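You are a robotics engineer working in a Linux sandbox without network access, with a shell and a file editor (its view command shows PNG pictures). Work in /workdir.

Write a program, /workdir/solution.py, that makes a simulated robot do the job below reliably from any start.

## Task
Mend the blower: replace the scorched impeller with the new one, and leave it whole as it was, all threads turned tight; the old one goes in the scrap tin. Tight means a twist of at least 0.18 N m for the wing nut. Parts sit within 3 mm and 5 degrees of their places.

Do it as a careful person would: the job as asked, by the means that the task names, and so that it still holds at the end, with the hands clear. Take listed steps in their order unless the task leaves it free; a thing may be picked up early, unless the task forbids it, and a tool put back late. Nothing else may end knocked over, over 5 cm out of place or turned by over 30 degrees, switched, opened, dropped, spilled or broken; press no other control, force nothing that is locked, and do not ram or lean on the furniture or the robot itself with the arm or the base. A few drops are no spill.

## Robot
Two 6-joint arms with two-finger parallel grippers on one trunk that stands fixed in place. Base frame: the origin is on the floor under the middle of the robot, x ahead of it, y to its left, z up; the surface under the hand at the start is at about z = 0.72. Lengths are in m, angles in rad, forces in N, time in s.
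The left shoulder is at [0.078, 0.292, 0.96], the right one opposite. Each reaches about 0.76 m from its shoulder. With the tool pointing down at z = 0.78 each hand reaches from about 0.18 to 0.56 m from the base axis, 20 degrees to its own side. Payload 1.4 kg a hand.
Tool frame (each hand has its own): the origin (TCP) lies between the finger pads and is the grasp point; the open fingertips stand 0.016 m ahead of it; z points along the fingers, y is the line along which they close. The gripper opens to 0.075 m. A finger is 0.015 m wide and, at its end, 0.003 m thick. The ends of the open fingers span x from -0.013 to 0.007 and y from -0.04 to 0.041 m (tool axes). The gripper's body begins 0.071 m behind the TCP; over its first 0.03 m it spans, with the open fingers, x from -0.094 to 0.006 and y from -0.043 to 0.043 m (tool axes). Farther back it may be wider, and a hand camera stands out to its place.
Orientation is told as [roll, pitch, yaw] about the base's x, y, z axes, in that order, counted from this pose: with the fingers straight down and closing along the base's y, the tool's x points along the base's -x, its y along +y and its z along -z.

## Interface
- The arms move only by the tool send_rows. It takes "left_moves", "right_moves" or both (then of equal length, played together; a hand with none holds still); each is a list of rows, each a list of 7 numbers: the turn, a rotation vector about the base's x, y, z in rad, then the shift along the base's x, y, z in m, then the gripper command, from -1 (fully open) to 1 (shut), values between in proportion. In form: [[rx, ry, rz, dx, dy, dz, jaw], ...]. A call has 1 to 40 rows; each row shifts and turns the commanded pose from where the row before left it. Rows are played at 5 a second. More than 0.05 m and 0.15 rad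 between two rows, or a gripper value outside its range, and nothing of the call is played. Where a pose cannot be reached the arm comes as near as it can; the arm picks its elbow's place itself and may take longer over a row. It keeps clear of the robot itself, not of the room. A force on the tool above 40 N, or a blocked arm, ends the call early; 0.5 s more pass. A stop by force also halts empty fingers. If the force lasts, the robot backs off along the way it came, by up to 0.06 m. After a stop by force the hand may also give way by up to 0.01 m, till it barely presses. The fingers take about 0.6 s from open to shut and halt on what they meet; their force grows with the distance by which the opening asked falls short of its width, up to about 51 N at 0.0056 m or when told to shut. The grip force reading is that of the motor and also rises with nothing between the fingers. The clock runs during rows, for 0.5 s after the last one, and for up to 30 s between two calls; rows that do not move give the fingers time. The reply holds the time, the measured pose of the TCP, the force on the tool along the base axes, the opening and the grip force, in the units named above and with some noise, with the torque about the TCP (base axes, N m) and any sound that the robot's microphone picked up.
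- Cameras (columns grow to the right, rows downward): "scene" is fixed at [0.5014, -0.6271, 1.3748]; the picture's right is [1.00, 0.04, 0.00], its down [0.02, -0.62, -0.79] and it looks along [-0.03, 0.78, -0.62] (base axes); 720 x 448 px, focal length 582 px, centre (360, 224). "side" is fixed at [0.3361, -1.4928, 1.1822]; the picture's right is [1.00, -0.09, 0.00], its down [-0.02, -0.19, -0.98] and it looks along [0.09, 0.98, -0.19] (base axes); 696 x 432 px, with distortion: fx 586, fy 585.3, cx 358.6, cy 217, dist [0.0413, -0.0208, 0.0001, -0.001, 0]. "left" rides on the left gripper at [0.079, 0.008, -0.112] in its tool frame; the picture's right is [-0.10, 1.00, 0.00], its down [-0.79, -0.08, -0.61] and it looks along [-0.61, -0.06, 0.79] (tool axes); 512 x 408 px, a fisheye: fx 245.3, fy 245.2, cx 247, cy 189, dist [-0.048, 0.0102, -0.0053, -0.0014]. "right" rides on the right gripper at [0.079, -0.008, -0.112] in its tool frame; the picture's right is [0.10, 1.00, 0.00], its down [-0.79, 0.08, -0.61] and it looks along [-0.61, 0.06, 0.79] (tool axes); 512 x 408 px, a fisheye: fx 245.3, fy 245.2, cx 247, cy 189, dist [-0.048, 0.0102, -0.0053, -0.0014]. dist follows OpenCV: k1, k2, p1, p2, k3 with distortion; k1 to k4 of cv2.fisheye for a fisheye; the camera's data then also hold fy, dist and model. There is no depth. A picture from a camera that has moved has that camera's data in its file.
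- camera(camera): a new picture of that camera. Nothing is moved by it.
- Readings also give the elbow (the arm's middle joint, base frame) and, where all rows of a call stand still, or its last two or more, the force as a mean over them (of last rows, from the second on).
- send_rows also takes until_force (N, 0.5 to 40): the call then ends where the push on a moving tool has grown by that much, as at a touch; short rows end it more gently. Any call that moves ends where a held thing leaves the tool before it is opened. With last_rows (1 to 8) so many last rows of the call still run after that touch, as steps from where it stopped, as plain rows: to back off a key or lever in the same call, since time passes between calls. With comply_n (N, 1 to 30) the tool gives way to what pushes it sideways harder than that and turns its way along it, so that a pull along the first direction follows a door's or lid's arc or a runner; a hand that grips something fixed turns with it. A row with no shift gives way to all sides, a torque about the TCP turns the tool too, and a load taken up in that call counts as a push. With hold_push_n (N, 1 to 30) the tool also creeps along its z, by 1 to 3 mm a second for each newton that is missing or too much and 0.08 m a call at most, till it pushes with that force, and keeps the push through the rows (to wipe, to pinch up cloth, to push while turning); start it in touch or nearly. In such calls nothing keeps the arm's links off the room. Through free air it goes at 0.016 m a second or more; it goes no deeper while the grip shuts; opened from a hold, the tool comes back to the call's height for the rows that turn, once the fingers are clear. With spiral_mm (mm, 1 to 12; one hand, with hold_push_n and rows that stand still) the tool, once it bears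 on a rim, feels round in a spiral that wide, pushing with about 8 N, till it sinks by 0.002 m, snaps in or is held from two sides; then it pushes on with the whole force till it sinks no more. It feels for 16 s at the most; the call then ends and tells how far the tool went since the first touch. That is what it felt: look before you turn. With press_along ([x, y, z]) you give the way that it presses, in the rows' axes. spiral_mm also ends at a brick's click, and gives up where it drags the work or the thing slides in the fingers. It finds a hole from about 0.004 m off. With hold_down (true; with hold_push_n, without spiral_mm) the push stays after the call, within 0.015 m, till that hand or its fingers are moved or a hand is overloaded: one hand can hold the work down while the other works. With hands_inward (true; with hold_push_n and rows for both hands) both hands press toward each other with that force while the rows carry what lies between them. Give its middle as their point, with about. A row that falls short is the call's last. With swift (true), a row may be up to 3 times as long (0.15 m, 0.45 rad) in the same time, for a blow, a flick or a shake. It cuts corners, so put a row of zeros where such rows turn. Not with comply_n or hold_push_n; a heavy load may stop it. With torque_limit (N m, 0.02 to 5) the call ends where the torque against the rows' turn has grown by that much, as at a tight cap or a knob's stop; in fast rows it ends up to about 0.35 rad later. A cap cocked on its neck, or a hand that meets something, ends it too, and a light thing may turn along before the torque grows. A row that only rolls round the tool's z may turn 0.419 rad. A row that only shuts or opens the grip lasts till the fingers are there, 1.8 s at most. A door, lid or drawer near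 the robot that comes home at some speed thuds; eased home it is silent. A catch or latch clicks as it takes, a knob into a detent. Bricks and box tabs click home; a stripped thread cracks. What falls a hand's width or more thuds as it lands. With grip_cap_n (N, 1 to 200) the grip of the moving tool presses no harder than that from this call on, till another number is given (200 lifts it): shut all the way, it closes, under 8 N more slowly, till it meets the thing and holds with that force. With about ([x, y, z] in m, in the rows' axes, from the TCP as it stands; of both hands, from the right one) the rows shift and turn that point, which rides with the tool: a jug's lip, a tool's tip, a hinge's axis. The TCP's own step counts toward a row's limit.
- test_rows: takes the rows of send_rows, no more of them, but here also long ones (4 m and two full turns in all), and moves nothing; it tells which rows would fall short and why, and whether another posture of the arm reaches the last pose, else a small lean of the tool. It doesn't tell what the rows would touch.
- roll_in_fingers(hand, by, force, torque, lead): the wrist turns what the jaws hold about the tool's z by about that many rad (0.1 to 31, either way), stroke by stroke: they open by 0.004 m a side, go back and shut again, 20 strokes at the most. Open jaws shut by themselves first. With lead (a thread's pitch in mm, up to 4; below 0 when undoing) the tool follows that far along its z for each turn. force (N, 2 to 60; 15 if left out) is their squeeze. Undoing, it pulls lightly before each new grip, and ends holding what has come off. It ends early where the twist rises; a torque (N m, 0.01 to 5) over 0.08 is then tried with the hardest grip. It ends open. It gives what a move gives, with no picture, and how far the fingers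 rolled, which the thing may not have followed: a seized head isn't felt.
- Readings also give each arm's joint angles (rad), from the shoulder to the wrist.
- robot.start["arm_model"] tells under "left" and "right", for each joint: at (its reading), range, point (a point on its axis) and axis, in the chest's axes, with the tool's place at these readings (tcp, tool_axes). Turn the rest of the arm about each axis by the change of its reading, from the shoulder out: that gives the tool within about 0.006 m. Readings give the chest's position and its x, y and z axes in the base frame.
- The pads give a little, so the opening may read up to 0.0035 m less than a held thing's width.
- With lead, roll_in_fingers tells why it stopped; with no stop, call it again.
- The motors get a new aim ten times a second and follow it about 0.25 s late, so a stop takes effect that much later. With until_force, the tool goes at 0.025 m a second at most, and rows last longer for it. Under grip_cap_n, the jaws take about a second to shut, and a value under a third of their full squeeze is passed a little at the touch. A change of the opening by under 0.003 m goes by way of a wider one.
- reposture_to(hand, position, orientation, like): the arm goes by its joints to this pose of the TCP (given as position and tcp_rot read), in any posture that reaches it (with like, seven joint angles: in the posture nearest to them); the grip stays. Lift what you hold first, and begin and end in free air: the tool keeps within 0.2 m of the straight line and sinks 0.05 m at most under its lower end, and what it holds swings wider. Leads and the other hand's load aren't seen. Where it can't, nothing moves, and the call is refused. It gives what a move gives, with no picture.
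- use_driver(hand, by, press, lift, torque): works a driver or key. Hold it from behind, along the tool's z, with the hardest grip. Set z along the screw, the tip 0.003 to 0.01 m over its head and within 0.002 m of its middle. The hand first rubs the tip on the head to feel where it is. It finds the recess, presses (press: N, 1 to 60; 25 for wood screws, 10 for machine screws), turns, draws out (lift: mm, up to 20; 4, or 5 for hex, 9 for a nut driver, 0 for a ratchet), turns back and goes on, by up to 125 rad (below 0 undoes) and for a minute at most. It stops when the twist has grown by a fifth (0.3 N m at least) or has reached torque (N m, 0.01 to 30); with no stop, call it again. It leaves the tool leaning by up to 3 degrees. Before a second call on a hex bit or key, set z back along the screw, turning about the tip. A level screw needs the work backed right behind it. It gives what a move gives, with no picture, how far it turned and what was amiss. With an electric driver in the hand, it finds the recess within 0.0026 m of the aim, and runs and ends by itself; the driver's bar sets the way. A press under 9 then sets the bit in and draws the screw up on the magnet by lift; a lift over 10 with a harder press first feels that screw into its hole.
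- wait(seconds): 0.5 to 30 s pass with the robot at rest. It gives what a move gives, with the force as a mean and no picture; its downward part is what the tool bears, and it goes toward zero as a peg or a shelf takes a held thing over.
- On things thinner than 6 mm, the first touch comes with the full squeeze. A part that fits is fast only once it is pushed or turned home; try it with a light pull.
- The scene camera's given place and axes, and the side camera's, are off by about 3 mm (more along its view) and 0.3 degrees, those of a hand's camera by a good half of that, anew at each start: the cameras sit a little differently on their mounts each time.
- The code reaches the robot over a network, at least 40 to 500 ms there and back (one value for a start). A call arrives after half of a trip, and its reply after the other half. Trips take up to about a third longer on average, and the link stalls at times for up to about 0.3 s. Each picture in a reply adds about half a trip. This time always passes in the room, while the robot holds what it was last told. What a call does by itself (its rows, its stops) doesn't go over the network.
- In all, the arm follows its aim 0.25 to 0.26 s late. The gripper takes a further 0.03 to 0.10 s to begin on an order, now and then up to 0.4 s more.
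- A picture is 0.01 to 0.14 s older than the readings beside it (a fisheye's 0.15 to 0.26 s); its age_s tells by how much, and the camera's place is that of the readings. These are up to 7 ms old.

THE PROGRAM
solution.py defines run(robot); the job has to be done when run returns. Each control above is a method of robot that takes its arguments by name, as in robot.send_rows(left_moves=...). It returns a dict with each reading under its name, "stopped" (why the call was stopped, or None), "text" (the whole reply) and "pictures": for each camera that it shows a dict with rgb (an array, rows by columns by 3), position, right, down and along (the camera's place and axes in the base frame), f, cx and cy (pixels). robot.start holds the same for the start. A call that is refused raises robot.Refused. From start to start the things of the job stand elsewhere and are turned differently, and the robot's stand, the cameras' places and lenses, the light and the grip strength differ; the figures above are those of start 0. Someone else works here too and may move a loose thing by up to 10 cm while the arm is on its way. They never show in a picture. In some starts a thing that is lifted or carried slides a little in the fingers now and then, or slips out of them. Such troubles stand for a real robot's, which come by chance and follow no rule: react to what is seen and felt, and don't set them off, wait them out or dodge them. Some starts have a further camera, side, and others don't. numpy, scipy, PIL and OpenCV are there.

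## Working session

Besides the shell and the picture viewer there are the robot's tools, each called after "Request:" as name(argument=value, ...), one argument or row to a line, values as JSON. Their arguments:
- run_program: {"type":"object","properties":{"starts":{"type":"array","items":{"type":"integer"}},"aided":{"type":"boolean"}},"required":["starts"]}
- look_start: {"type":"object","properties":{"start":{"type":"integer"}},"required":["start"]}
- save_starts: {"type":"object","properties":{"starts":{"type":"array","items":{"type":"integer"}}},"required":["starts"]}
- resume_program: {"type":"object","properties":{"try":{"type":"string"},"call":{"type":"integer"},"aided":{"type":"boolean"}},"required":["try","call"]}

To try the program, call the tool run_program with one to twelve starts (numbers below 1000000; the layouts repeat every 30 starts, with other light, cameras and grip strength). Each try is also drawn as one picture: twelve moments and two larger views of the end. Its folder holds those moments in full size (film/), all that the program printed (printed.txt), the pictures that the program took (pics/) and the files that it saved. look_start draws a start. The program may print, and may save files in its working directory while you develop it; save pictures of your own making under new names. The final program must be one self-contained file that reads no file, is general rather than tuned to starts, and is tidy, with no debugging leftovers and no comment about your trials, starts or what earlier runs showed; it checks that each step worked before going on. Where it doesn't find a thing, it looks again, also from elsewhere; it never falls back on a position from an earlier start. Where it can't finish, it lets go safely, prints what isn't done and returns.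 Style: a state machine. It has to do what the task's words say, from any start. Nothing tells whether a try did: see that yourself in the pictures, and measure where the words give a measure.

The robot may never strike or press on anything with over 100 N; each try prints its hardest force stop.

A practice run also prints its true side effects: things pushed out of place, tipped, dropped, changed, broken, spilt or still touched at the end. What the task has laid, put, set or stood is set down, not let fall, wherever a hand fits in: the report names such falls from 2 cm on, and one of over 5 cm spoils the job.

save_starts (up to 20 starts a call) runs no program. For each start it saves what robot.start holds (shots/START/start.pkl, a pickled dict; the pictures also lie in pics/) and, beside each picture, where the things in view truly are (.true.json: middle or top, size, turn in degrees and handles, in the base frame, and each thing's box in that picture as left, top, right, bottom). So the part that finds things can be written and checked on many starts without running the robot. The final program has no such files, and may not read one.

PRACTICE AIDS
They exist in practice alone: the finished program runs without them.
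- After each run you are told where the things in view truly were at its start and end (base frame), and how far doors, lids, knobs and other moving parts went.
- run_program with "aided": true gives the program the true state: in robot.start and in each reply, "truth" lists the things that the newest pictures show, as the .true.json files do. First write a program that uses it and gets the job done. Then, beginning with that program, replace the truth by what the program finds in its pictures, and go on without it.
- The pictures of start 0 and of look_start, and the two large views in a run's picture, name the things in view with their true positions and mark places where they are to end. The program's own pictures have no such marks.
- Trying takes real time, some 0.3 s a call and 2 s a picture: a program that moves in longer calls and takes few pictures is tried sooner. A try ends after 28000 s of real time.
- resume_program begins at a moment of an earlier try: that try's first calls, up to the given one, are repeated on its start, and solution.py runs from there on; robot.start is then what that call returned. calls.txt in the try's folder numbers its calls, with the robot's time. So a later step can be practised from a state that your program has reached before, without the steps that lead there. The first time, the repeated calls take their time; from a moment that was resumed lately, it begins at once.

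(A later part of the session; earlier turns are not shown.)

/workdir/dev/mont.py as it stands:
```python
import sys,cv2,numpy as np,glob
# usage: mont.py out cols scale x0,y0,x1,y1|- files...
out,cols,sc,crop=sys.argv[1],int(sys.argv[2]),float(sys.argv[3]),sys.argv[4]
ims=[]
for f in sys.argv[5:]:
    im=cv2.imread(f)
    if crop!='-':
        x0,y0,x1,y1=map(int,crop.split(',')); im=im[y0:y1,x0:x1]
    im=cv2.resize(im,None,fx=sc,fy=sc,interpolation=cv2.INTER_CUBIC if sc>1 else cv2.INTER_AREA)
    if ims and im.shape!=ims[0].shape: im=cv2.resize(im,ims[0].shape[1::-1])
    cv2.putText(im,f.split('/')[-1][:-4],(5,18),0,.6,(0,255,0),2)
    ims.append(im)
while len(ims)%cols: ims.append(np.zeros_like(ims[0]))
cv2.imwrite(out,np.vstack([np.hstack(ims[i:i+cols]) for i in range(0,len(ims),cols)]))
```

```bash
cd /workdir; cut -c1-200 runs/012_start1/out.txt | tail -24; cut -c1-190 runs/012_start8/out.txt | sed 's/ c-q \[[^]]*\]//' ; ls runs/012_start8/pics | grep left.png | tr '\n' ' '
```

```text
see # 5 True 151 194 tool [  1.6  -3.5 157. ] corr [1.1 1.  1. ] [ 0.14  0.04 -0.09]
 # 6 t 12.8 miss [-0.1  1.1 -0.1] dq [-2. -2.  4. -2. -0.  4.] c-q [ -2.  14. -13.   8.  -5.  -8.] F [-3.4, 3.1, -0.9] M [-0.01, -0.03, 0.04] w 0.0753 g 0.1
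see # 7 True 91 134 tool [ -4.5   1.8 155.8] corr [-1.2 -1.   0.2] [ 0.04  0.68 -0.07]
grip # 9 t 18.4 miss [-0.8  0.6 -1.8] dq [ 3.  3.  2. -1. 10.  5.] c-q [ 0.  9.  2. -4. -2.  1.] F [-0.3, 0.7, 1.5] M [-0.05, 0.04, -0.01] w 0.0574 g 60.0
drag 0.005 # 10 t 19.5 miss [ 4.1 -1.6 -1.3] dq [ -1.  10.  -9. -10.   6.   3.] c-q [ -2. -20.  11.   7. -12.  -8.] F [4.4, -2.7, -1.9] M [0.13, 0.15, 0.02] w 0.0574 g 59.7
pic 11
   T blower body [0.434, 0.047, 0.762] [ 1.7 19.2 42.1] -58.0 0 [0.72, 0.804]
drag 0.01 # 12 t 20.6 miss [ 8.  -4.3 -1.3] dq [ -1.  11.  -9. -31.   5.  -1.] c-q [ -2. -21.  10.  28. -11.  -4.] F [4.1, -3.2, -2.2] M [0.06, 0.14, 0.01] w 0.0574 g 60.2
pic 13
   T blower body [0.434, 0.047, 0.762] [ 1.7 19.2 42.1] -58.0 0 [0.72, 0.804]
drag 0.015 # 14 t 21.8 miss [10.5 -7.7 -1.2] dq [  2.  12.  -9. -48.   6.   0.] c-q [  0. -22.  10.  55. -12.   4.] F [6.4, -4.8, -3.2] M [0.11, 0.18, -0.06] w 0.0574 g 60.0
pic 15
   T blower body [0.434, 0.047, 0.762] [ 1.7 19.2 42.1] -58.0 0 [0.72, 0.804]
drag 0.02 # 16 t 22.9 miss [15.1 -9.5 -1.1] dq [ -1.  16. -12. -66.   5.  -2.] c-q [ -2. -26.  13.  73. -10.   7.] F [6.8, -4.7, -4.3] M [0.08, 0.11, -0.07] w 0.0574 g 60.2
pic 17
   T blower body [0.434, 0.047, 0.762] [ 1.7 19.2 42.1] -58.0 0 [0.72, 0.804]
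drag 0.03 # 18 t 24.1 miss [ 20.7 -15.8  -1.4] dq [   4.   23.  -15. -100.    6.   -2.] c-q [ -1. -33.  16. 107. -11.   7.] F [7.8, -6.5, -5.7] M [-0.01, 0.1, -0.11] w 0.0574 g 59.7
pic 19
   T blower body [0.434, 0.047, 0.762] [ 1.7 19.2 42.1] -58.0 0 [0.72, 0.804]
drag 0.04 # 20 t 25.3 miss [ 28.1 -19.   -1.2] dq [  -1.   27.  -14. -136.    4.   -4.] c-q [ -2. -37.  16. 143. -10.   8.] F [9.2, -6.7, -7.9] M [0.11, 0.02, -0.05] w 0.0574 g 59.4
pic 21
   T blower body [0.433, 0.048, 0.762] [ 0.4 18.8 42.1] -58.0 0 [0.72, 0.804]
pic 25
   T blower body [0.433, 0.048, 0.762] [ 0.4 18.8 42.1] -58.0 0 [0.72, 0.804]
 # 2 t 5.1 miss [ 0.6  0.6 -0.1] dq [-1. -2.  3. -3.  4.  2.] F [0.4, 0.1, 1.6] M [-0.02, 0.04, 0.06] w 0.075 g 0.0
see # 3 True 105 107 tool [ -1.3  -2.3 186.1] corr [ 2.1 -2.5  0.5] [ 0.63 -0.93  1.36]
 # 4 t 8.5 miss [ 0.2 -0.1  0.2] dq [-0.  2. -4.  3. -0.  0.] F [-2.0, 2.0, -0.4] M [-0.03, 0.02, 0.01] w 0.075 g 0.1
see # 5 True 119 171 tool [ -0.3  -2.9 156.8] corr [-0.   0.2  0.8] [ 0.07 -0.   -0.24]
 # 6 t 13.8 miss [ 0.3  0.7 -1.1] dq [-2.  2.  2. -4.  0.  5.] F [-1.9, 1.3, -1.2] M [0.03, 0.04, 0.09] w 0.075 g 0.0
see # 7 True 87 142 tool [ -3.4   3.  153.9] corr [-1.2 -0.4 -0.7] [-0.41  0.16 -0.15]
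see # 9 True 118 165 tool [-75.4  -0.  141.7] corr [-0.6 -0.4 -0.3] [ 0.26 -0.28 -0.09]
down # 10 t 20.2 miss [ 0.2 -0.2  1.1] dq [ 1. -0. -6.  9.  2.  1.] F [0.4, -1.2, 1.3] M [0.06, 0.01, 0.0] w 0.0459 g 0.0
see # 11 True 99 150 tool [-75.4   0.6  96. ] corr [-0.4  0.5 -0.4] [ 0.04 -0.1  -0.01]
settle # 16 t 26.0 miss [ 0.4 -0.1 -0.3] dq [ 0.  0.  2. -5.  1. -1.] F [1.7, -0.9, 0.2] M [0.02, -0.01, -0.02] w 0.0459 g 0.1
grip # 17 t 28.1 miss [ 0.2 -0.1 -0.4] dq [-1.  0.  2. -5.  0.  3.] F [0.9, -1.3, -0.3] M [0.08, 0.03, -0.01] w 0.0132 g 39.4
stroke # 18 t 34.9 miss [-0.3  0.9 -1.3] dq [ 1.  6. -1.  2.  5. -0.] F [-2.2, 0.6, -0.8] M [-0.03, -0.13, 0.04] w 0.0132 g 40.1
see # 19 True 83 147 tool [-73.    2.   91.6] corr [ 0.5 -1.5 -0.6] [-0.45  0.07  0.36]
   T wing nut [0.294, 0.114, 0.805] [-72.2  -2.5  84.8] 53.0 0 [0.796, 0.814]
   T wing nut [0.383, 0.001, 0.805] [71.6  0.2 84.8] -52.0 0 [0.796, 0.814]
stroke # 20 t 43.6 miss [ 0.5  1.3 -0.7] dq [-3.  5. -4.  6.  3. -7.] F [-1.6, 0.5, 0.5] M [0.0, -0.02, 0.0] w 0.0133 g 16.0
stroke # 21 t 51.9 miss [-0.1  1.  -1.7] dq [-1.  6. -1.  1.  3. -5.] F [-1.2, 0.8, 0.3] M [-0.02, 0.0, -0.01] w 0.0132 g 16.3
stroke # 22 t 60.2 miss [-0.1  0.8 -0.6] dq [-0.  6. -5.  8.  3. -7.] F [-2.8, 1.9, 1.2] M [-0.01, -0.04, 0.0] w 0.0127 g 17.4
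stroke # 23 t 68.9 miss [-0.3  0.6 -0.9] dq [-0.  4. -1.  3.  2. -5.] F [-2.8, 0.7, -0.3] M [0.02, -0.04, 0.05] w 0.0126 g 17.1
see # 24 True 84 146 tool [-73.2   3.5  94.4] corr [ 0.1  0.1 -0.1] [-0.02  0.05  0.12]
   T wing nut [0.294, 0.114, 0.807] [-72.1  -2.4  86.8] 70.0 0 [0.798, 0.816]
   T wing nut [0.383, 0.001, 0.805] [71.7  0.2 84.8] -52.0 0 [0.796, 0.814]
stroke # 25 t 77.6 miss [-0.2  0.7 -1. ] dq [-1.  5. -3.  4.  1. -2.] F [-1.7, 0.5, -0.2] M [0.03, -0.02, 0.05] w 0.0126 g 16.7
stroke # 26 t 86.0 miss [-0.   1.2 -1. ] dq [-3.  7. -5.  8.  2. -8.] F [-1.9, 0.4, 0.0] M [-0.01, -0.02, -0.01] w 0.0127 g 17.7
stroke # 27 t 94.7 miss [-0.5  0.3 -1.6] dq [ 1.  9. -4.  4.  1. -4.] F [-0.2, 1.2, -0.4] M [0.0, 0.02, -0.01] w 0.0127 g 16.0
stroke # 28 t 103.1 miss [ 0.1  0.7 -1. ] dq [ 0.  4. -2.  2.  4. -3.] F [-0.4, -0.3, 0.3] M [-0.02, -0.05, 0.05] w 0.0126 g 17.0
see # 29 True 86 148 tool [-73.3   3.7  96.3] corr [-0.1 -0.1 -0. ] [-0.03  0.03  0.05]
   T wing nut [0.294, 0.114, 0.809] [-72.1  -2.5  88.8] 70.0 0 [0.8, 0.818]
   T wing nut [0.383, 0.001, 0.805] [71.7  0.2 84.8] -52.0 0 [0.796, 0.814]
stroke # 30 t 111.8 miss [-0.6  0.3 -0.5] dq [ 4.  6. -6.  8.  5. -3.] F [-3.0, 1.1, -0.5] M [-0.04, -0.04, 0.01] w 0.0126 g 16.1
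stroke # 31 t 120.5 miss [-0.5  0.6 -1.2] dq [ 1.  6. -2.  3.  3. -3.] F [-1.6, 0.6, 0.5] M [0.0, -0.07, -0.01] w 0.0126 g 16.6
turn # 32 t 123.6 miss [-4.  -2.9 -0.6] dq [  6.   2.  -1.   5. -17.  -0.] F [-3.0, 2.5, -0.7] M [-0.03, 0.09, -0.1] w 0.0126 g 15.7
pull # 33 t 124.8 miss [-3.7 -1.3 -9.7] dq [  1.  23.  15. -28. -18.   2.] F [-0.3, -0.6, -9.4] M [-0.05, 0.09, -0.06] w 0.0126 g 16.1
turns 5.971319977253241 rise 0.4
stroke # 34 t 131.3 miss [ 0.2  0.8 -1. ] dq [-1.  4. -1.  2.  3. -4.] F [-1.9, 0.4, 1.1] M [-0.05, -0.05, 0.04] w 0.0126 g 17.2
turn # 35 t 134.4 miss [-3.6 -2.5 -0.8] dq [  5.   2.   1.   3. -15.   4.] F [-1.5, 2.2, 0.8] M [-0.03, 0.0, -0.01] w 0.0126 g 17.1
pull # 36 t 135.7 miss [-1.3 -0.1 -1.3] dq [ 3.  4.  0.  1. -0. -1.] F [-0.1, -0.6, -1.6] M [-0.06, 0.01, 0.0] w 0.0126 g 16.7
turns 6.487235471562431 rise 9.0
lift # 37 t 137.4 miss [-0.9  0.1 -1.7] dq [ 1.  4.  2. -2. -1.  2.] F [-0.2, -0.2, -1.5] M [-0.03, -0.01, 0.0] w 0.0126 g 16.9
see # 39 True 156 214 tool [-75.3  -0.4 146.3] corr [0.  0.6 0.3] [ 0.07 -0.1  -0.17]
   T wing nut [0.297, 0.113, 0.86] [-69.7  -0.4 139.8] -17.0 1 [0.85, 0.869]
   T wing nut [0.383, 0.001, 0.805] [71.5  0.1 84.8] -52.0 0 [0.796, 0.814]
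over # 40 t 144.8 miss [-1.3  0.6 -1.1] dq [ 1.  1.  4. -2.  4.  2.] F [-0.9, 0.3, 1.4] M [0.0, 0.01, -0.07] w 0.0126 g 16.7
see # 41 False 33 93 tool [-59.7 191.2  29.4] corr [0. 0. 0.] [0. 0. 0.]
down 0.005 # 42 t 146.6 miss [-2.4  0.3 -0.9] dq [-0.  2. -1. 10. -3. -6.] F [-2.8, -0.1, 1.7] M [-0.02, 0.03, 0.03] w 0.0126 g 16.5
down -0.002 # 43 t 148.1 miss [-0.  -0.1  3.7] dq [ -1. -11.   2.   7.  -2.  -2.] F [-0.7, -0.3, 4.7] M [0.01, 0.07, -0.03] w 0.0126 g 16.3
pic 46
   T wing nut [0.462, 0.219, 0.729] [-54.  195.1   8.8] 10.0 0 [0.72, 0.738]
   T wing nut [0.383, 0.001, 0.805] [71.5  0.1 84.8] -52.0 0 [0.796, 0.814]
 # 47 t 153.2 miss [-0.7 -1.5 -1.5] dq [ 2.  3.  2. -2. -4. -1.] F [0.0, -0.2, -2.2] M [0.01, -0.04, 0.05] w 0.0457 g 0.1
see # 49 True 64 67 tool [ 67.9  -1.  139.9] corr [-0.2 -0.5 -1.4] [-0.08  0.11  0.22]
down # 50 t 158.1 miss [ 0.5 -1.2  1.9] dq [ 0. -2. -4.  2. -3.  1.] F [0.1, 0.7, 2.3] M [0.04, 0.04, -0.01] w 0.0457 g 0.1
see # 51 True 63 65 tool [70.3 -0.4 97.8] corr [ 0.3 -0.1  0.6] [ 0.04 -0.07  0.02]
settle # 56 t 164.0 miss [-0.2  1.  -1.5] dq [-1. -0.  7. -7.  1.  2.] F [1.9, -2.5, -0.2] M [0.03, 0.0, 0.02] w 0.0457 g 0.0
grip # 57 t 165.7 miss [-0.6  1.9 -2. ] dq [-1. -0.  9. -6.  3. -2.] F [0.8, -1.1, 0.0] M [-0.06, -0.03, 0.01] w 0.0209 g 41.1
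stroke # 58 t 171.8 miss [ 0.3 -0.8  0.5] dq [ 1.  1. -4.  3.  0. -3.] F [-2.3, 1.4, 0.6] M [-0.03, -0.06, 0.06] w 0.0126 g 42.7
see # 59 True 87 163 tool [70.7  1.5 93.4] corr [-1.7 -1.6 -0.5] [-0.19  0.32 -0.52]
   T wing nut [0.462, 0.219, 0.729] [-53.9 195.4   8.8] 10.0 0 [0.72, 0.738]
   T wing nut [0.383, 0.001, 0.805] [70.9 -0.1 84.8] 26.0 0 [0.796, 0.814]
stroke # 60 t 180.5 miss [-0.2  1.3 -0.4] dq [-2. -1.  3.  1.  1. -3.] F [-2.2, 1.3, 0.6] M [-0.03, -0.04, 0.04] w 0.013 g 18.2
stroke # 61 t 188.8 miss [-0.3  1.2 -0.4] dq [-1.  1. -0.  4.  1. -1.] F [-2.6, 1.4, 0.5] M [0.03, -0.02, 0.01] w 0.013 g 16.6
stroke # 62 t 197.1 miss [-0.6  0.6  0.1] dq [ 1.  3. -6. 10.  2. -5.] F [-2.9, 1.2, 0.0] M [-0.02, -0.05, 0.06] w 0.013 g 16.8
stroke # 63 t 205.4 miss [-0.2  1.1 -0.4] dq [-1.  4. -4.  8.  1. -2.] F [-2.4, 1.5, 1.0] M [0.0, -0.03, 0.01] w 0.013 g 16.4
see # 64 True 84 163 tool [70.5  3.5 94.9] corr [-0.2 -0.3 -0.1] [-0.05  0.05 -0.1 ]
   T wing nut [0.462, 0.219, 0.729] [-53.8 195.4   8.8] 10.0 0 [0.72, 0.738]
   T wing nut [0.383, 0.001, 0.807] [70.9 -0.1 86.8] 26.0 0 [0.798, 0.816]
stroke # 65 t 214.5 miss [-0.4  1.2  0.2] dq [-1.  2. -5. 10.  1. -1.] F [-3.0, 2.2, -0.3] M [-0.04, -0.03, 0.03] w 0.013 g 16.6
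stroke # 66 t 222.8 miss [-0.1  1.4  0.1] dq [-2.  2. -4.  8.  1. -1.] F [-1.9, 0.9, -0.1] M [0.01, -0.06, 0.01] w 0.013 g 17.2
stroke # 67 t 231.1 miss [-0.3  1.2  0.2] dq [-1.  3. -6. 11.  1. -3.] F [-2.2, 0.8, 1.2] M [0.03, -0.05, -0.02] w 0.013 g 16.8
stroke # 68 t 239.6 miss [-0.1  1.4 -0.1] dq [-2.  3. -6. 10.  1. -3.] F [-1.7, 1.2, 0.8] M [-0.01, -0.02, 0.02] w 0.0131 g 16.9
see # 69 True 84 163 tool [70.4  3.8 97.3] corr [-0.1 -0.3  0.1] [-0.08  0.02 -0.08]
   T wing nut [0.462, 0.219, 0.729] [-53.8 195.4   8.8] 10.0 0 [0.72, 0.738]
   T wing nut [0.383, 0.001, 0.809] [71.  -0.1 88.8] 28.0 0 [0.8, 0.818]
stroke # 70 t 248.5 miss [-0.8  0.8 -0.1] dq [ 0.  0. -0.  4.  1.  3.] F [-2.6, 1.0, 1.0] M [-0.03, -0.04, 0.04] w 0.013 g 17.2
stroke # 71 t 256.8 miss [-0.4  1.2 -0.5] dq [-1.  6. -8. 12.  1. -2.] F [-4.0, 3.3, 0.3] M [-0.03, -0.05, 0.0] w 0.013 g 16.5
turn # 72 t 259.9 miss [-1.8 -1.5 -0.2] dq [ 2.  3. -4.  4. -8. -3.] F [-4.8, 4.9, -1.0] M [-0.1, -0.03, -0.04] w 0.013 g 16.4
pull # 73 t 261.2 miss [-1.   0.  -8.6] dq [ -1.  12.  14. -23.  -6.  -1.] F [3.1, -3.0, -5.8] M [-0.06, 0.03, -0.06] w 0.013 g 16.0
turns 5.958533055794191 rise 1.2
stroke # 74 t 267.5 miss [-0.5  0.8  0.3] dq [-0.  3. -6. 11.  1. -4.] F [-4.0, 2.6, 0.7] M [0.0, -0.08, 0.06] w 0.0128 g 16.4
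turn # 75 t 270.6 miss [-1.2 -1.3  0.5] dq [ 2.  0. -3.  4. -5. -0.] F [-0.4, -0.8, -0.1] M [0.06, 0.05, -0.03] w 0.0126 g 17.1
pull # 76 t 271.9 miss [-1.   1.1 -2. ] dq [-2. -0.  8. -4. -4.  2.] F [1.5, -2.0, -1.3] M [0.02, 0.05, -0.03] w 0.0126 g 17.2
turns 6.47444855010338 rise 7.1
lift # 77 t 273.8 miss [-1.2 -0.8 -2.7] dq [ 2.  8. -2.  1. -2.  0.] F [-0.1, 0.7, -2.3] M [-0.04, 0.02, -0.04] w 0.0126 g 17.6
see # 79 True 73 92 tool [ 69.1  -1.9 143.8] corr [ 0.6 -1.3 -1. ] [ 0.   -0.04 -0.03]
   T wing nut [0.462, 0.219, 0.729] [-53.4 195.6   8.8] 10.0 0 [0.72, 0.738]
   T wing nut [0.383, 0.0, 0.856] [ 71.7  -0.8 135.8] -63.0 0 [0.847, 0.865]
over # 80 t 281.7 miss [-1.2  0.4 -1.1] dq [-2.  0.  6. -5. -4. -6.] F [-2.8, -0.6, 1.3] M [0.0, 0.05, 0.04] w 0.0126 g 17.1
see # 81 True 39 66 tool [-104.4  213.3   29.4] corr [ 0.1 -0.8 -0.1] [-0.12 -0.01 -0.05]
down 0.005 # 82 t 283.6 miss [ 0.1 -1.1 -0. ] dq [ 2.  1. -1.  1. -0.  4.] F [-1.8, 0.3, 0.4] M [0.04, 0.04, -0.03] w 0.0126 g 16.5
down -0.002 # 83 t 285.1 miss [-0.2  0.2  3.1] dq [ 0. -8. -2. 13.  3.  3.] F [0.2, 0.3, 4.2] M [0.01, 0.04, 0.0] w 0.0126 g 17.5
pic 86
   T wing nut [0.462, 0.219, 0.729] [-53.1 195.6   8.8] 10.0 0 [0.72, 0.738]
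   T wing nut [0.45, 0.272, 0.729] [-102.4  218.5    8.8] -25.0 0 [0.72, 0.738]
 # 87 t 290.2 miss [-1.6 -1.8 -0.6] dq [ 4. -5. 10. -6. -2.  4.] F [0.3, 0.4, -0.3] M [0.02, -0.02, -0.02] w 0.0454 g 0.0
CHECKPOINT nuts call 87
see # 89 True 104 144 tool [ -0.7   0.3 157.1] corr [ 0.4  1.1 -0.3] [ 0.19 -0.11  0.32]
see # 91 True 133 187 tool [ -0.7  -2.3 135.5] corr [0.9 0.5 0.5] [ 0.04 -0.2  -0.05]
at # 97 t 305.2 miss [ 1.5 -0.6  1.8] dq [-1. -2. -6.  4.  2.  3.] F [2.5, -1.1, -0.6] M [-0.02, 0.04, -0.02] w 0.0746 g 0.0
see # 98 True 118 167 tool [ 1.3 -0.5 96.3] corr [-0.1  0.4 -0.4] [-0.05  0.04  0.03]
grip # 99 t 307.3 miss [ 1.  -0.1  2.2] dq [ 1. -7. -0.  1.  4.  4.] F [2.0, -2.3, -0.1] M [-0.04, 0.03, -0.01] w 0.0578 g 22.7
see # 100 True 120 168 tool [ 0.4 -0.5 97.2] corr [-0.2  0.5  0.1] [0.01 0.04 0.02]
up 0.02 # 101 t 309.2 miss [-1.   0.3 -0.4] dq [-0.  4. -4.  8. -3. -1.] F [-0.4, 2.2, -2.5] M [0.0, -0.05, 0.04] w 0.0577 g 22.5
pic 102
   T finger guard [0.338, 0.058, 0.822] [ -1.   -0.7 101.8] -52.0 1 [0.81, 0.834]
up 0.06 # 103 t 311.3 miss [-1.3 -0.2 -1.2] dq [4. 3. 0. 2. 3. 0.] F [-2.3, 1.5, -2.1] M [-0.01, 0.01, 0.01] w 0.0577 g 22.8
pic 104
   T finger guard [0.338, 0.057, 0.862] [ -0.2  -1.3 141.8] -52.0 1 [0.85, 0.873]
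CHECKPOINT guard_up call 104
over # 105 t 315.3 miss [-0.4 -0.3 -1.5] dq [-1. 10. -5.  5. -2.  0.] F [-0.6, -1.7, -2.3] M [0.03, -0.03, 0.03] w 0.0574 g 21.2
over # 106 t 317.4 miss [ 0.7  0.5 -0.1] dq [ 3.  2. -4.  1.  4. -4.] F [-0.5, 0.0, 0.1] M [-0.04, 0.01, 0.0] w 0.0574 g 20.4
pic 107
down 0.004 # 108 t 319.1 miss [-0.2  0.6  1.4] dq [-2. -2. -6. 10.  0.  2.] F [0.3, 0.5, 4.4] M [-0.07, 0.1, -0.03] w 0.0574 g 20.7
down -0.002 # 109 t 320.7 miss [ 0.7 -0.1  7.1] dq [  2. -23.  -7.  31.   0.   1.] F [-1.2, -0.7, 11.0] M [-0.14, 0.08, 0.04] w 0.0574 g 20.8
pic 111
pic 113
   T finger guard [0.268, 0.494, 0.73] [-388.8  210.4    9.8] -144.0 0 [0.72, 0.741]
pic 115
see # 117 True 116 150 tool [ -2.2  -0.5 154.7] corr [ 0.7  0.3 -0.9] [ 0.1  -0.12  0.29]
see # 119 True 152 203 tool [  0.1  -1.6 136.2] corr [ 0.6 -0.   0.7] [-0.01 -0.14 -0.13]
at # 125 t 341.8 miss [0.1 0.4 1.2] dq [-1. -0. -5.  9. -0.  1.] F [0.2, 0.2, -1.6] M [-0.06, 0.01, 0.03] w 0.0752 g 0.2
see # 126 True 132 178 tool [-0.3 -1.1 92.3] corr [-0.   0.3 -0.3] [-0.01  0.02  0.04]
grip # 127 t 344.3 miss [0.8 0.2 1.4] dq [-0. -3. -4.  5.  2. -2.] F [2.3, -1.5, 1.2] M [0.08, 0.05, -0.01] w 0.0514 g 22.2
see # 128 True 136 182 tool [ 0.2 -0.6 92.9] corr [-0.1  0.4  0. ] [0.03 0.03 0.06]
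up 0.02 # 129 t 346.0 miss [-2.1  0.2 -3.7] dq [ 3.  9.  2. -1. -0.  3.] F [0.1, 0.1, -3.7] M [0.01, -0.03, 0.0] w 0.0514 g 22.6
pic 130
   T blue fan cover [0.336, 0.058, 0.814] [-2.1 -2.2 93.7] -52.0 1 [0.804, 0.824]
up 0.06 # 131 t 348.4 miss [-2.1  1.5 -4.6] dq [ 1.  9.  6. -0.  0.  2.] F [-0.8, -0.1, -3.7] M [-0.03, -0.01, -0.01] w 0.0514 g 22.1
pic 132
   T blue fan cover [0.336, 0.059, 0.853] [ -2.9  -1.6 132.7] -52.0 1 [0.843, 0.863]
CHECKPOINT cover_up call 132
over # 133 t 353.1 miss [-0.9 -1.8 -3.6] dq [ 1.  4. 11. -8.  2.  0.] F [-0.4, -3.0, -1.7] M [0.05, 0.01, 0.02] w 0.0514 g 22.5
over # 134 t 355.0 miss [-1.5  0.4 -1.5] dq [-6.  9. -7.  7. -1. -6.] F [0.5, -0.8, 0.3] M [-0.03, 0.06, 0.05] w 0.0514 g 22.7
pic 135
down 0.004 # 136 t 356.7 miss [-0.5 -0.2 -0.5] dq [ 1. -2.  7. -9.  4. -1.] F [-0.8, 1.1, -0.1] M [-0.01, 0.02, -0.05] w 0.0514 g 22.7
down -0.002 # 137 t 358.2 miss [-0.5  0.9  5. ] dq [ -1. -17.  -1.  14.   2.   0.] F [-1.0, -4.5, 5.3] M [0.25, -0.12, 0.01] w 0.0514 g 22.5
pic 139
pic 141
   T blue fan cover [0.166, 0.583, 0.729] [-521.4  184.4    8.7] -111.0 0 [0.72, 0.738]
pic 143
see # 145 True 138 206 tool [  2.4  -1.  167.6] corr [0.4 0.9 0.2] [ 0.18 -0.09  0.23]
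 # 146 t 372.1 miss [ 0.2 -0.7  1.7] dq [-1. -3. -3.  3. -4. -1.] F [-1.9, 1.7, 0.6] M [0.01, 0.02, 0.02] w 0.0743 g 0.0
see # 147 True 138 190 tool [  3.    1.1 125.9] corr [ 0.8  1.1 -1.9] [ 0.19 -0.12  0.17]
 # 148 t 374.1 miss [0.3 0.3 1.7] dq [ 1. -8.  6. -3.  4.  0.] F [-2.0, 1.3, 0.3] M [-0.04, 0.03, 0.0] w 0.0743 g 0.1
see # 149 True 127 187 tool [  5.8  40.1 125.6] corr [ 1.3 -1.2 -1.5] [-0.02 -0.14  0.04]
 # 150 t 379.1 miss [0.3 0.2 0. ] dq [ 0. -2.  3. -4.  3.  1.] F [1.8, -0.1, -0.6] M [0.02, 0.01, 0.03] w 0.0396 g 0.1
see # 151 True 114 181 tool [ -3.6   1.3 115.1] corr [-1.8  1.3 -1. ] [0.09 0.39 0.1 ]
 # 152 t 381.2 miss [-0.1 -0.9  1.3] dq [ 3. -2. -2.  3.  3.  4.] F [0.2, 0.6, 1.8] M [0.06, -0.01, -0.02] w 0.0396 g 0.0
see # 153 True 111 159 tool [ 0.2 -0.4 93.8] corr [1.1 0.6 0.4] [-0.12 -0.3   0.04]
settle # 154 t 382.7 miss [-0.8  0.3 -1.2] dq [-0. -0.  6. -6. -3.  2.] F [0.3, 0.6, 0.2] M [0.0, -0.04, 0.0] w 0.0396 g 0.0
settle # 155 t 383.8 miss [-1.1  0.4 -1. ] dq [ 1.  2.  1.  2. -1. -0.] F [-2.4, 2.5, -0.4] M [-0.02, 0.0, 0.02] w 0.0396 g 0.1
settle # 156 t 385.0 miss [ 1.  -1.   0.7] dq [ 1.  2. -7.  4.  2.  0.] F [1.3, -1.4, -2.1] M [-0.02, 0.05, -0.03] w 0.0396 g 0.0
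settle # 157 t 386.1 miss [ 2.1 -1.1  0.5] dq [-1.  2. -5. -3.  1.  0.] F [1.2, -0.9, -1.3] M [-0.01, -0.04, 0.02] w 0.0396 g 0.0
CHECKPOINT at_old call 157
grip # 158 t 387.1 miss [ 2.2 -0.6  0.4] dq [-2.  1. -4. -4.  2. -0.] F [1.8, -1.6, -0.3] M [0.02, 0.05, -0.01] w 0.0141 g 59.3
see # 159 True 113 166 tool [-0.2  0.6 92.1] corr [-0.4 -0.3 -0.3] [-0.24  0.07 -0.05]
   > 160 None ['heard: pop']
up 0.005 # 160 t 388.7 miss [ 0.8 -1.1 -3.6] dq [  1.  11.  -2. -10.   0.  -0.] F [0.6, 1.7, -1.1] M [-0.04, -0.02, -0.03] w 0.0141 g 59.2
up 0.01 # 161 t 389.7 miss [ 1.6 -0.4 -1. ] dq [-1.  3.  0. -8.  3.  1.] F [-0.6, 0.5, -3.0] M [-0.03, -0.03, 0.0] w 0.0141 g 58.8
up 0.015 # 162 t 390.8 miss [ 0.4 -1.1 -0.7] dq [ 2.  4. -3. -2.  1.  0.] F [0.6, -0.9, -1.2] M [-0.01, -0.02, -0.04] w 0.0141 g 58.8
see # 163 True 117 169 tool [ -0.6   0.3 106.2] corr [-0.2  1.1 -0.1] [0.05 0.   0.11]
   T blower body [0.354, 0.069, 0.762] [ 0.7 19.1 41.5] -52.0 0 [0.72, 0.804]
   T scorched impeller [0.338, 0.058, 0.801] [-0.4 -0.3 80.5] -52.0 0 [0.781, 0.82]
 # 164 t 393.1 miss [-0.3  1.2 -1.8] dq [-2.  4.  2.  1.  0. -1.] F [0.7, -0.1, -1.5] M [-0.02, 0.0, 0.01] w 0.0141 g 59.2
see # 165 True 128 183 tool [ -3.6  -0.1 153.8] corr [-0.8 -0.2 -0.4] [-0.13  0.16 -0.04]
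   T blower body [0.354, 0.069, 0.762] [ 0.8 19.1 41.5] -52.0 0 [0.72, 0.804]
   T scorched impeller [0.336, 0.059, 0.849] [ -2.4  -1.3 128.5] -52.0 1 [0.829, 0.869]
 # 166 t 395.2 miss [0.1 0.2 0. ] dq [ 1. -2.  4. -4.  4.  2.] F [-2.7, 1.3, -0.4] M [0.0, -0.02, 0.02] w 0.0141 g 59.2
see # 167 True 71 119 tool [ -1.1  59.5 155.6] corr [ 0.6 -0.4 -0.5] [-0.12 -0.12  0.03]
CHECKPOINT old_up call 167
000_left.png 004_left.png 006_left.png 009_left.png 011_left.png 014_left.png 024_left.png 033_left.png 042_left.png 056_left.png 058_left.png 064_left.png 067_left.png 070_left.png 079_left.png 086_left.png 093_left.png 105_left.png 107_left.png 113_left.png 116_left.png 118_left.png 126_left.png 128_left.png 130_left.png 132_left.png 136_left.png 140_left.png 142_left.png 144_left.png 146_left.png 149_left.png 156_left.png 158_left.png 160_left.png 162_left.png 166_left.png 170_left.png 172_left.png 174_left.png 176_left.png 179_left.png 181_left.png 183_left.png 185_left.png 191_left.png 195_left.png 198_left.png 200_left.png 
```

```bash
cd /workdir; P=runs/012_start8/pics; python3 dev/mont.py /tmp/m.png 3 1.3 - $P/118_left.png $P/128_left.png $P/132_left.png $P/140_left.png $P/144_left.png $P/149_left.png $P/156_left.png $P/162_left.png $P/172_left.png; python3 dev/mont.py /tmp/n.png 3 3 140,40,360,260 $P/176_left.png $P/179_left.png $P/183_left.png $P/195_left.png $P/198_left.png $P/200_left.png
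```

```text
(no output)
```

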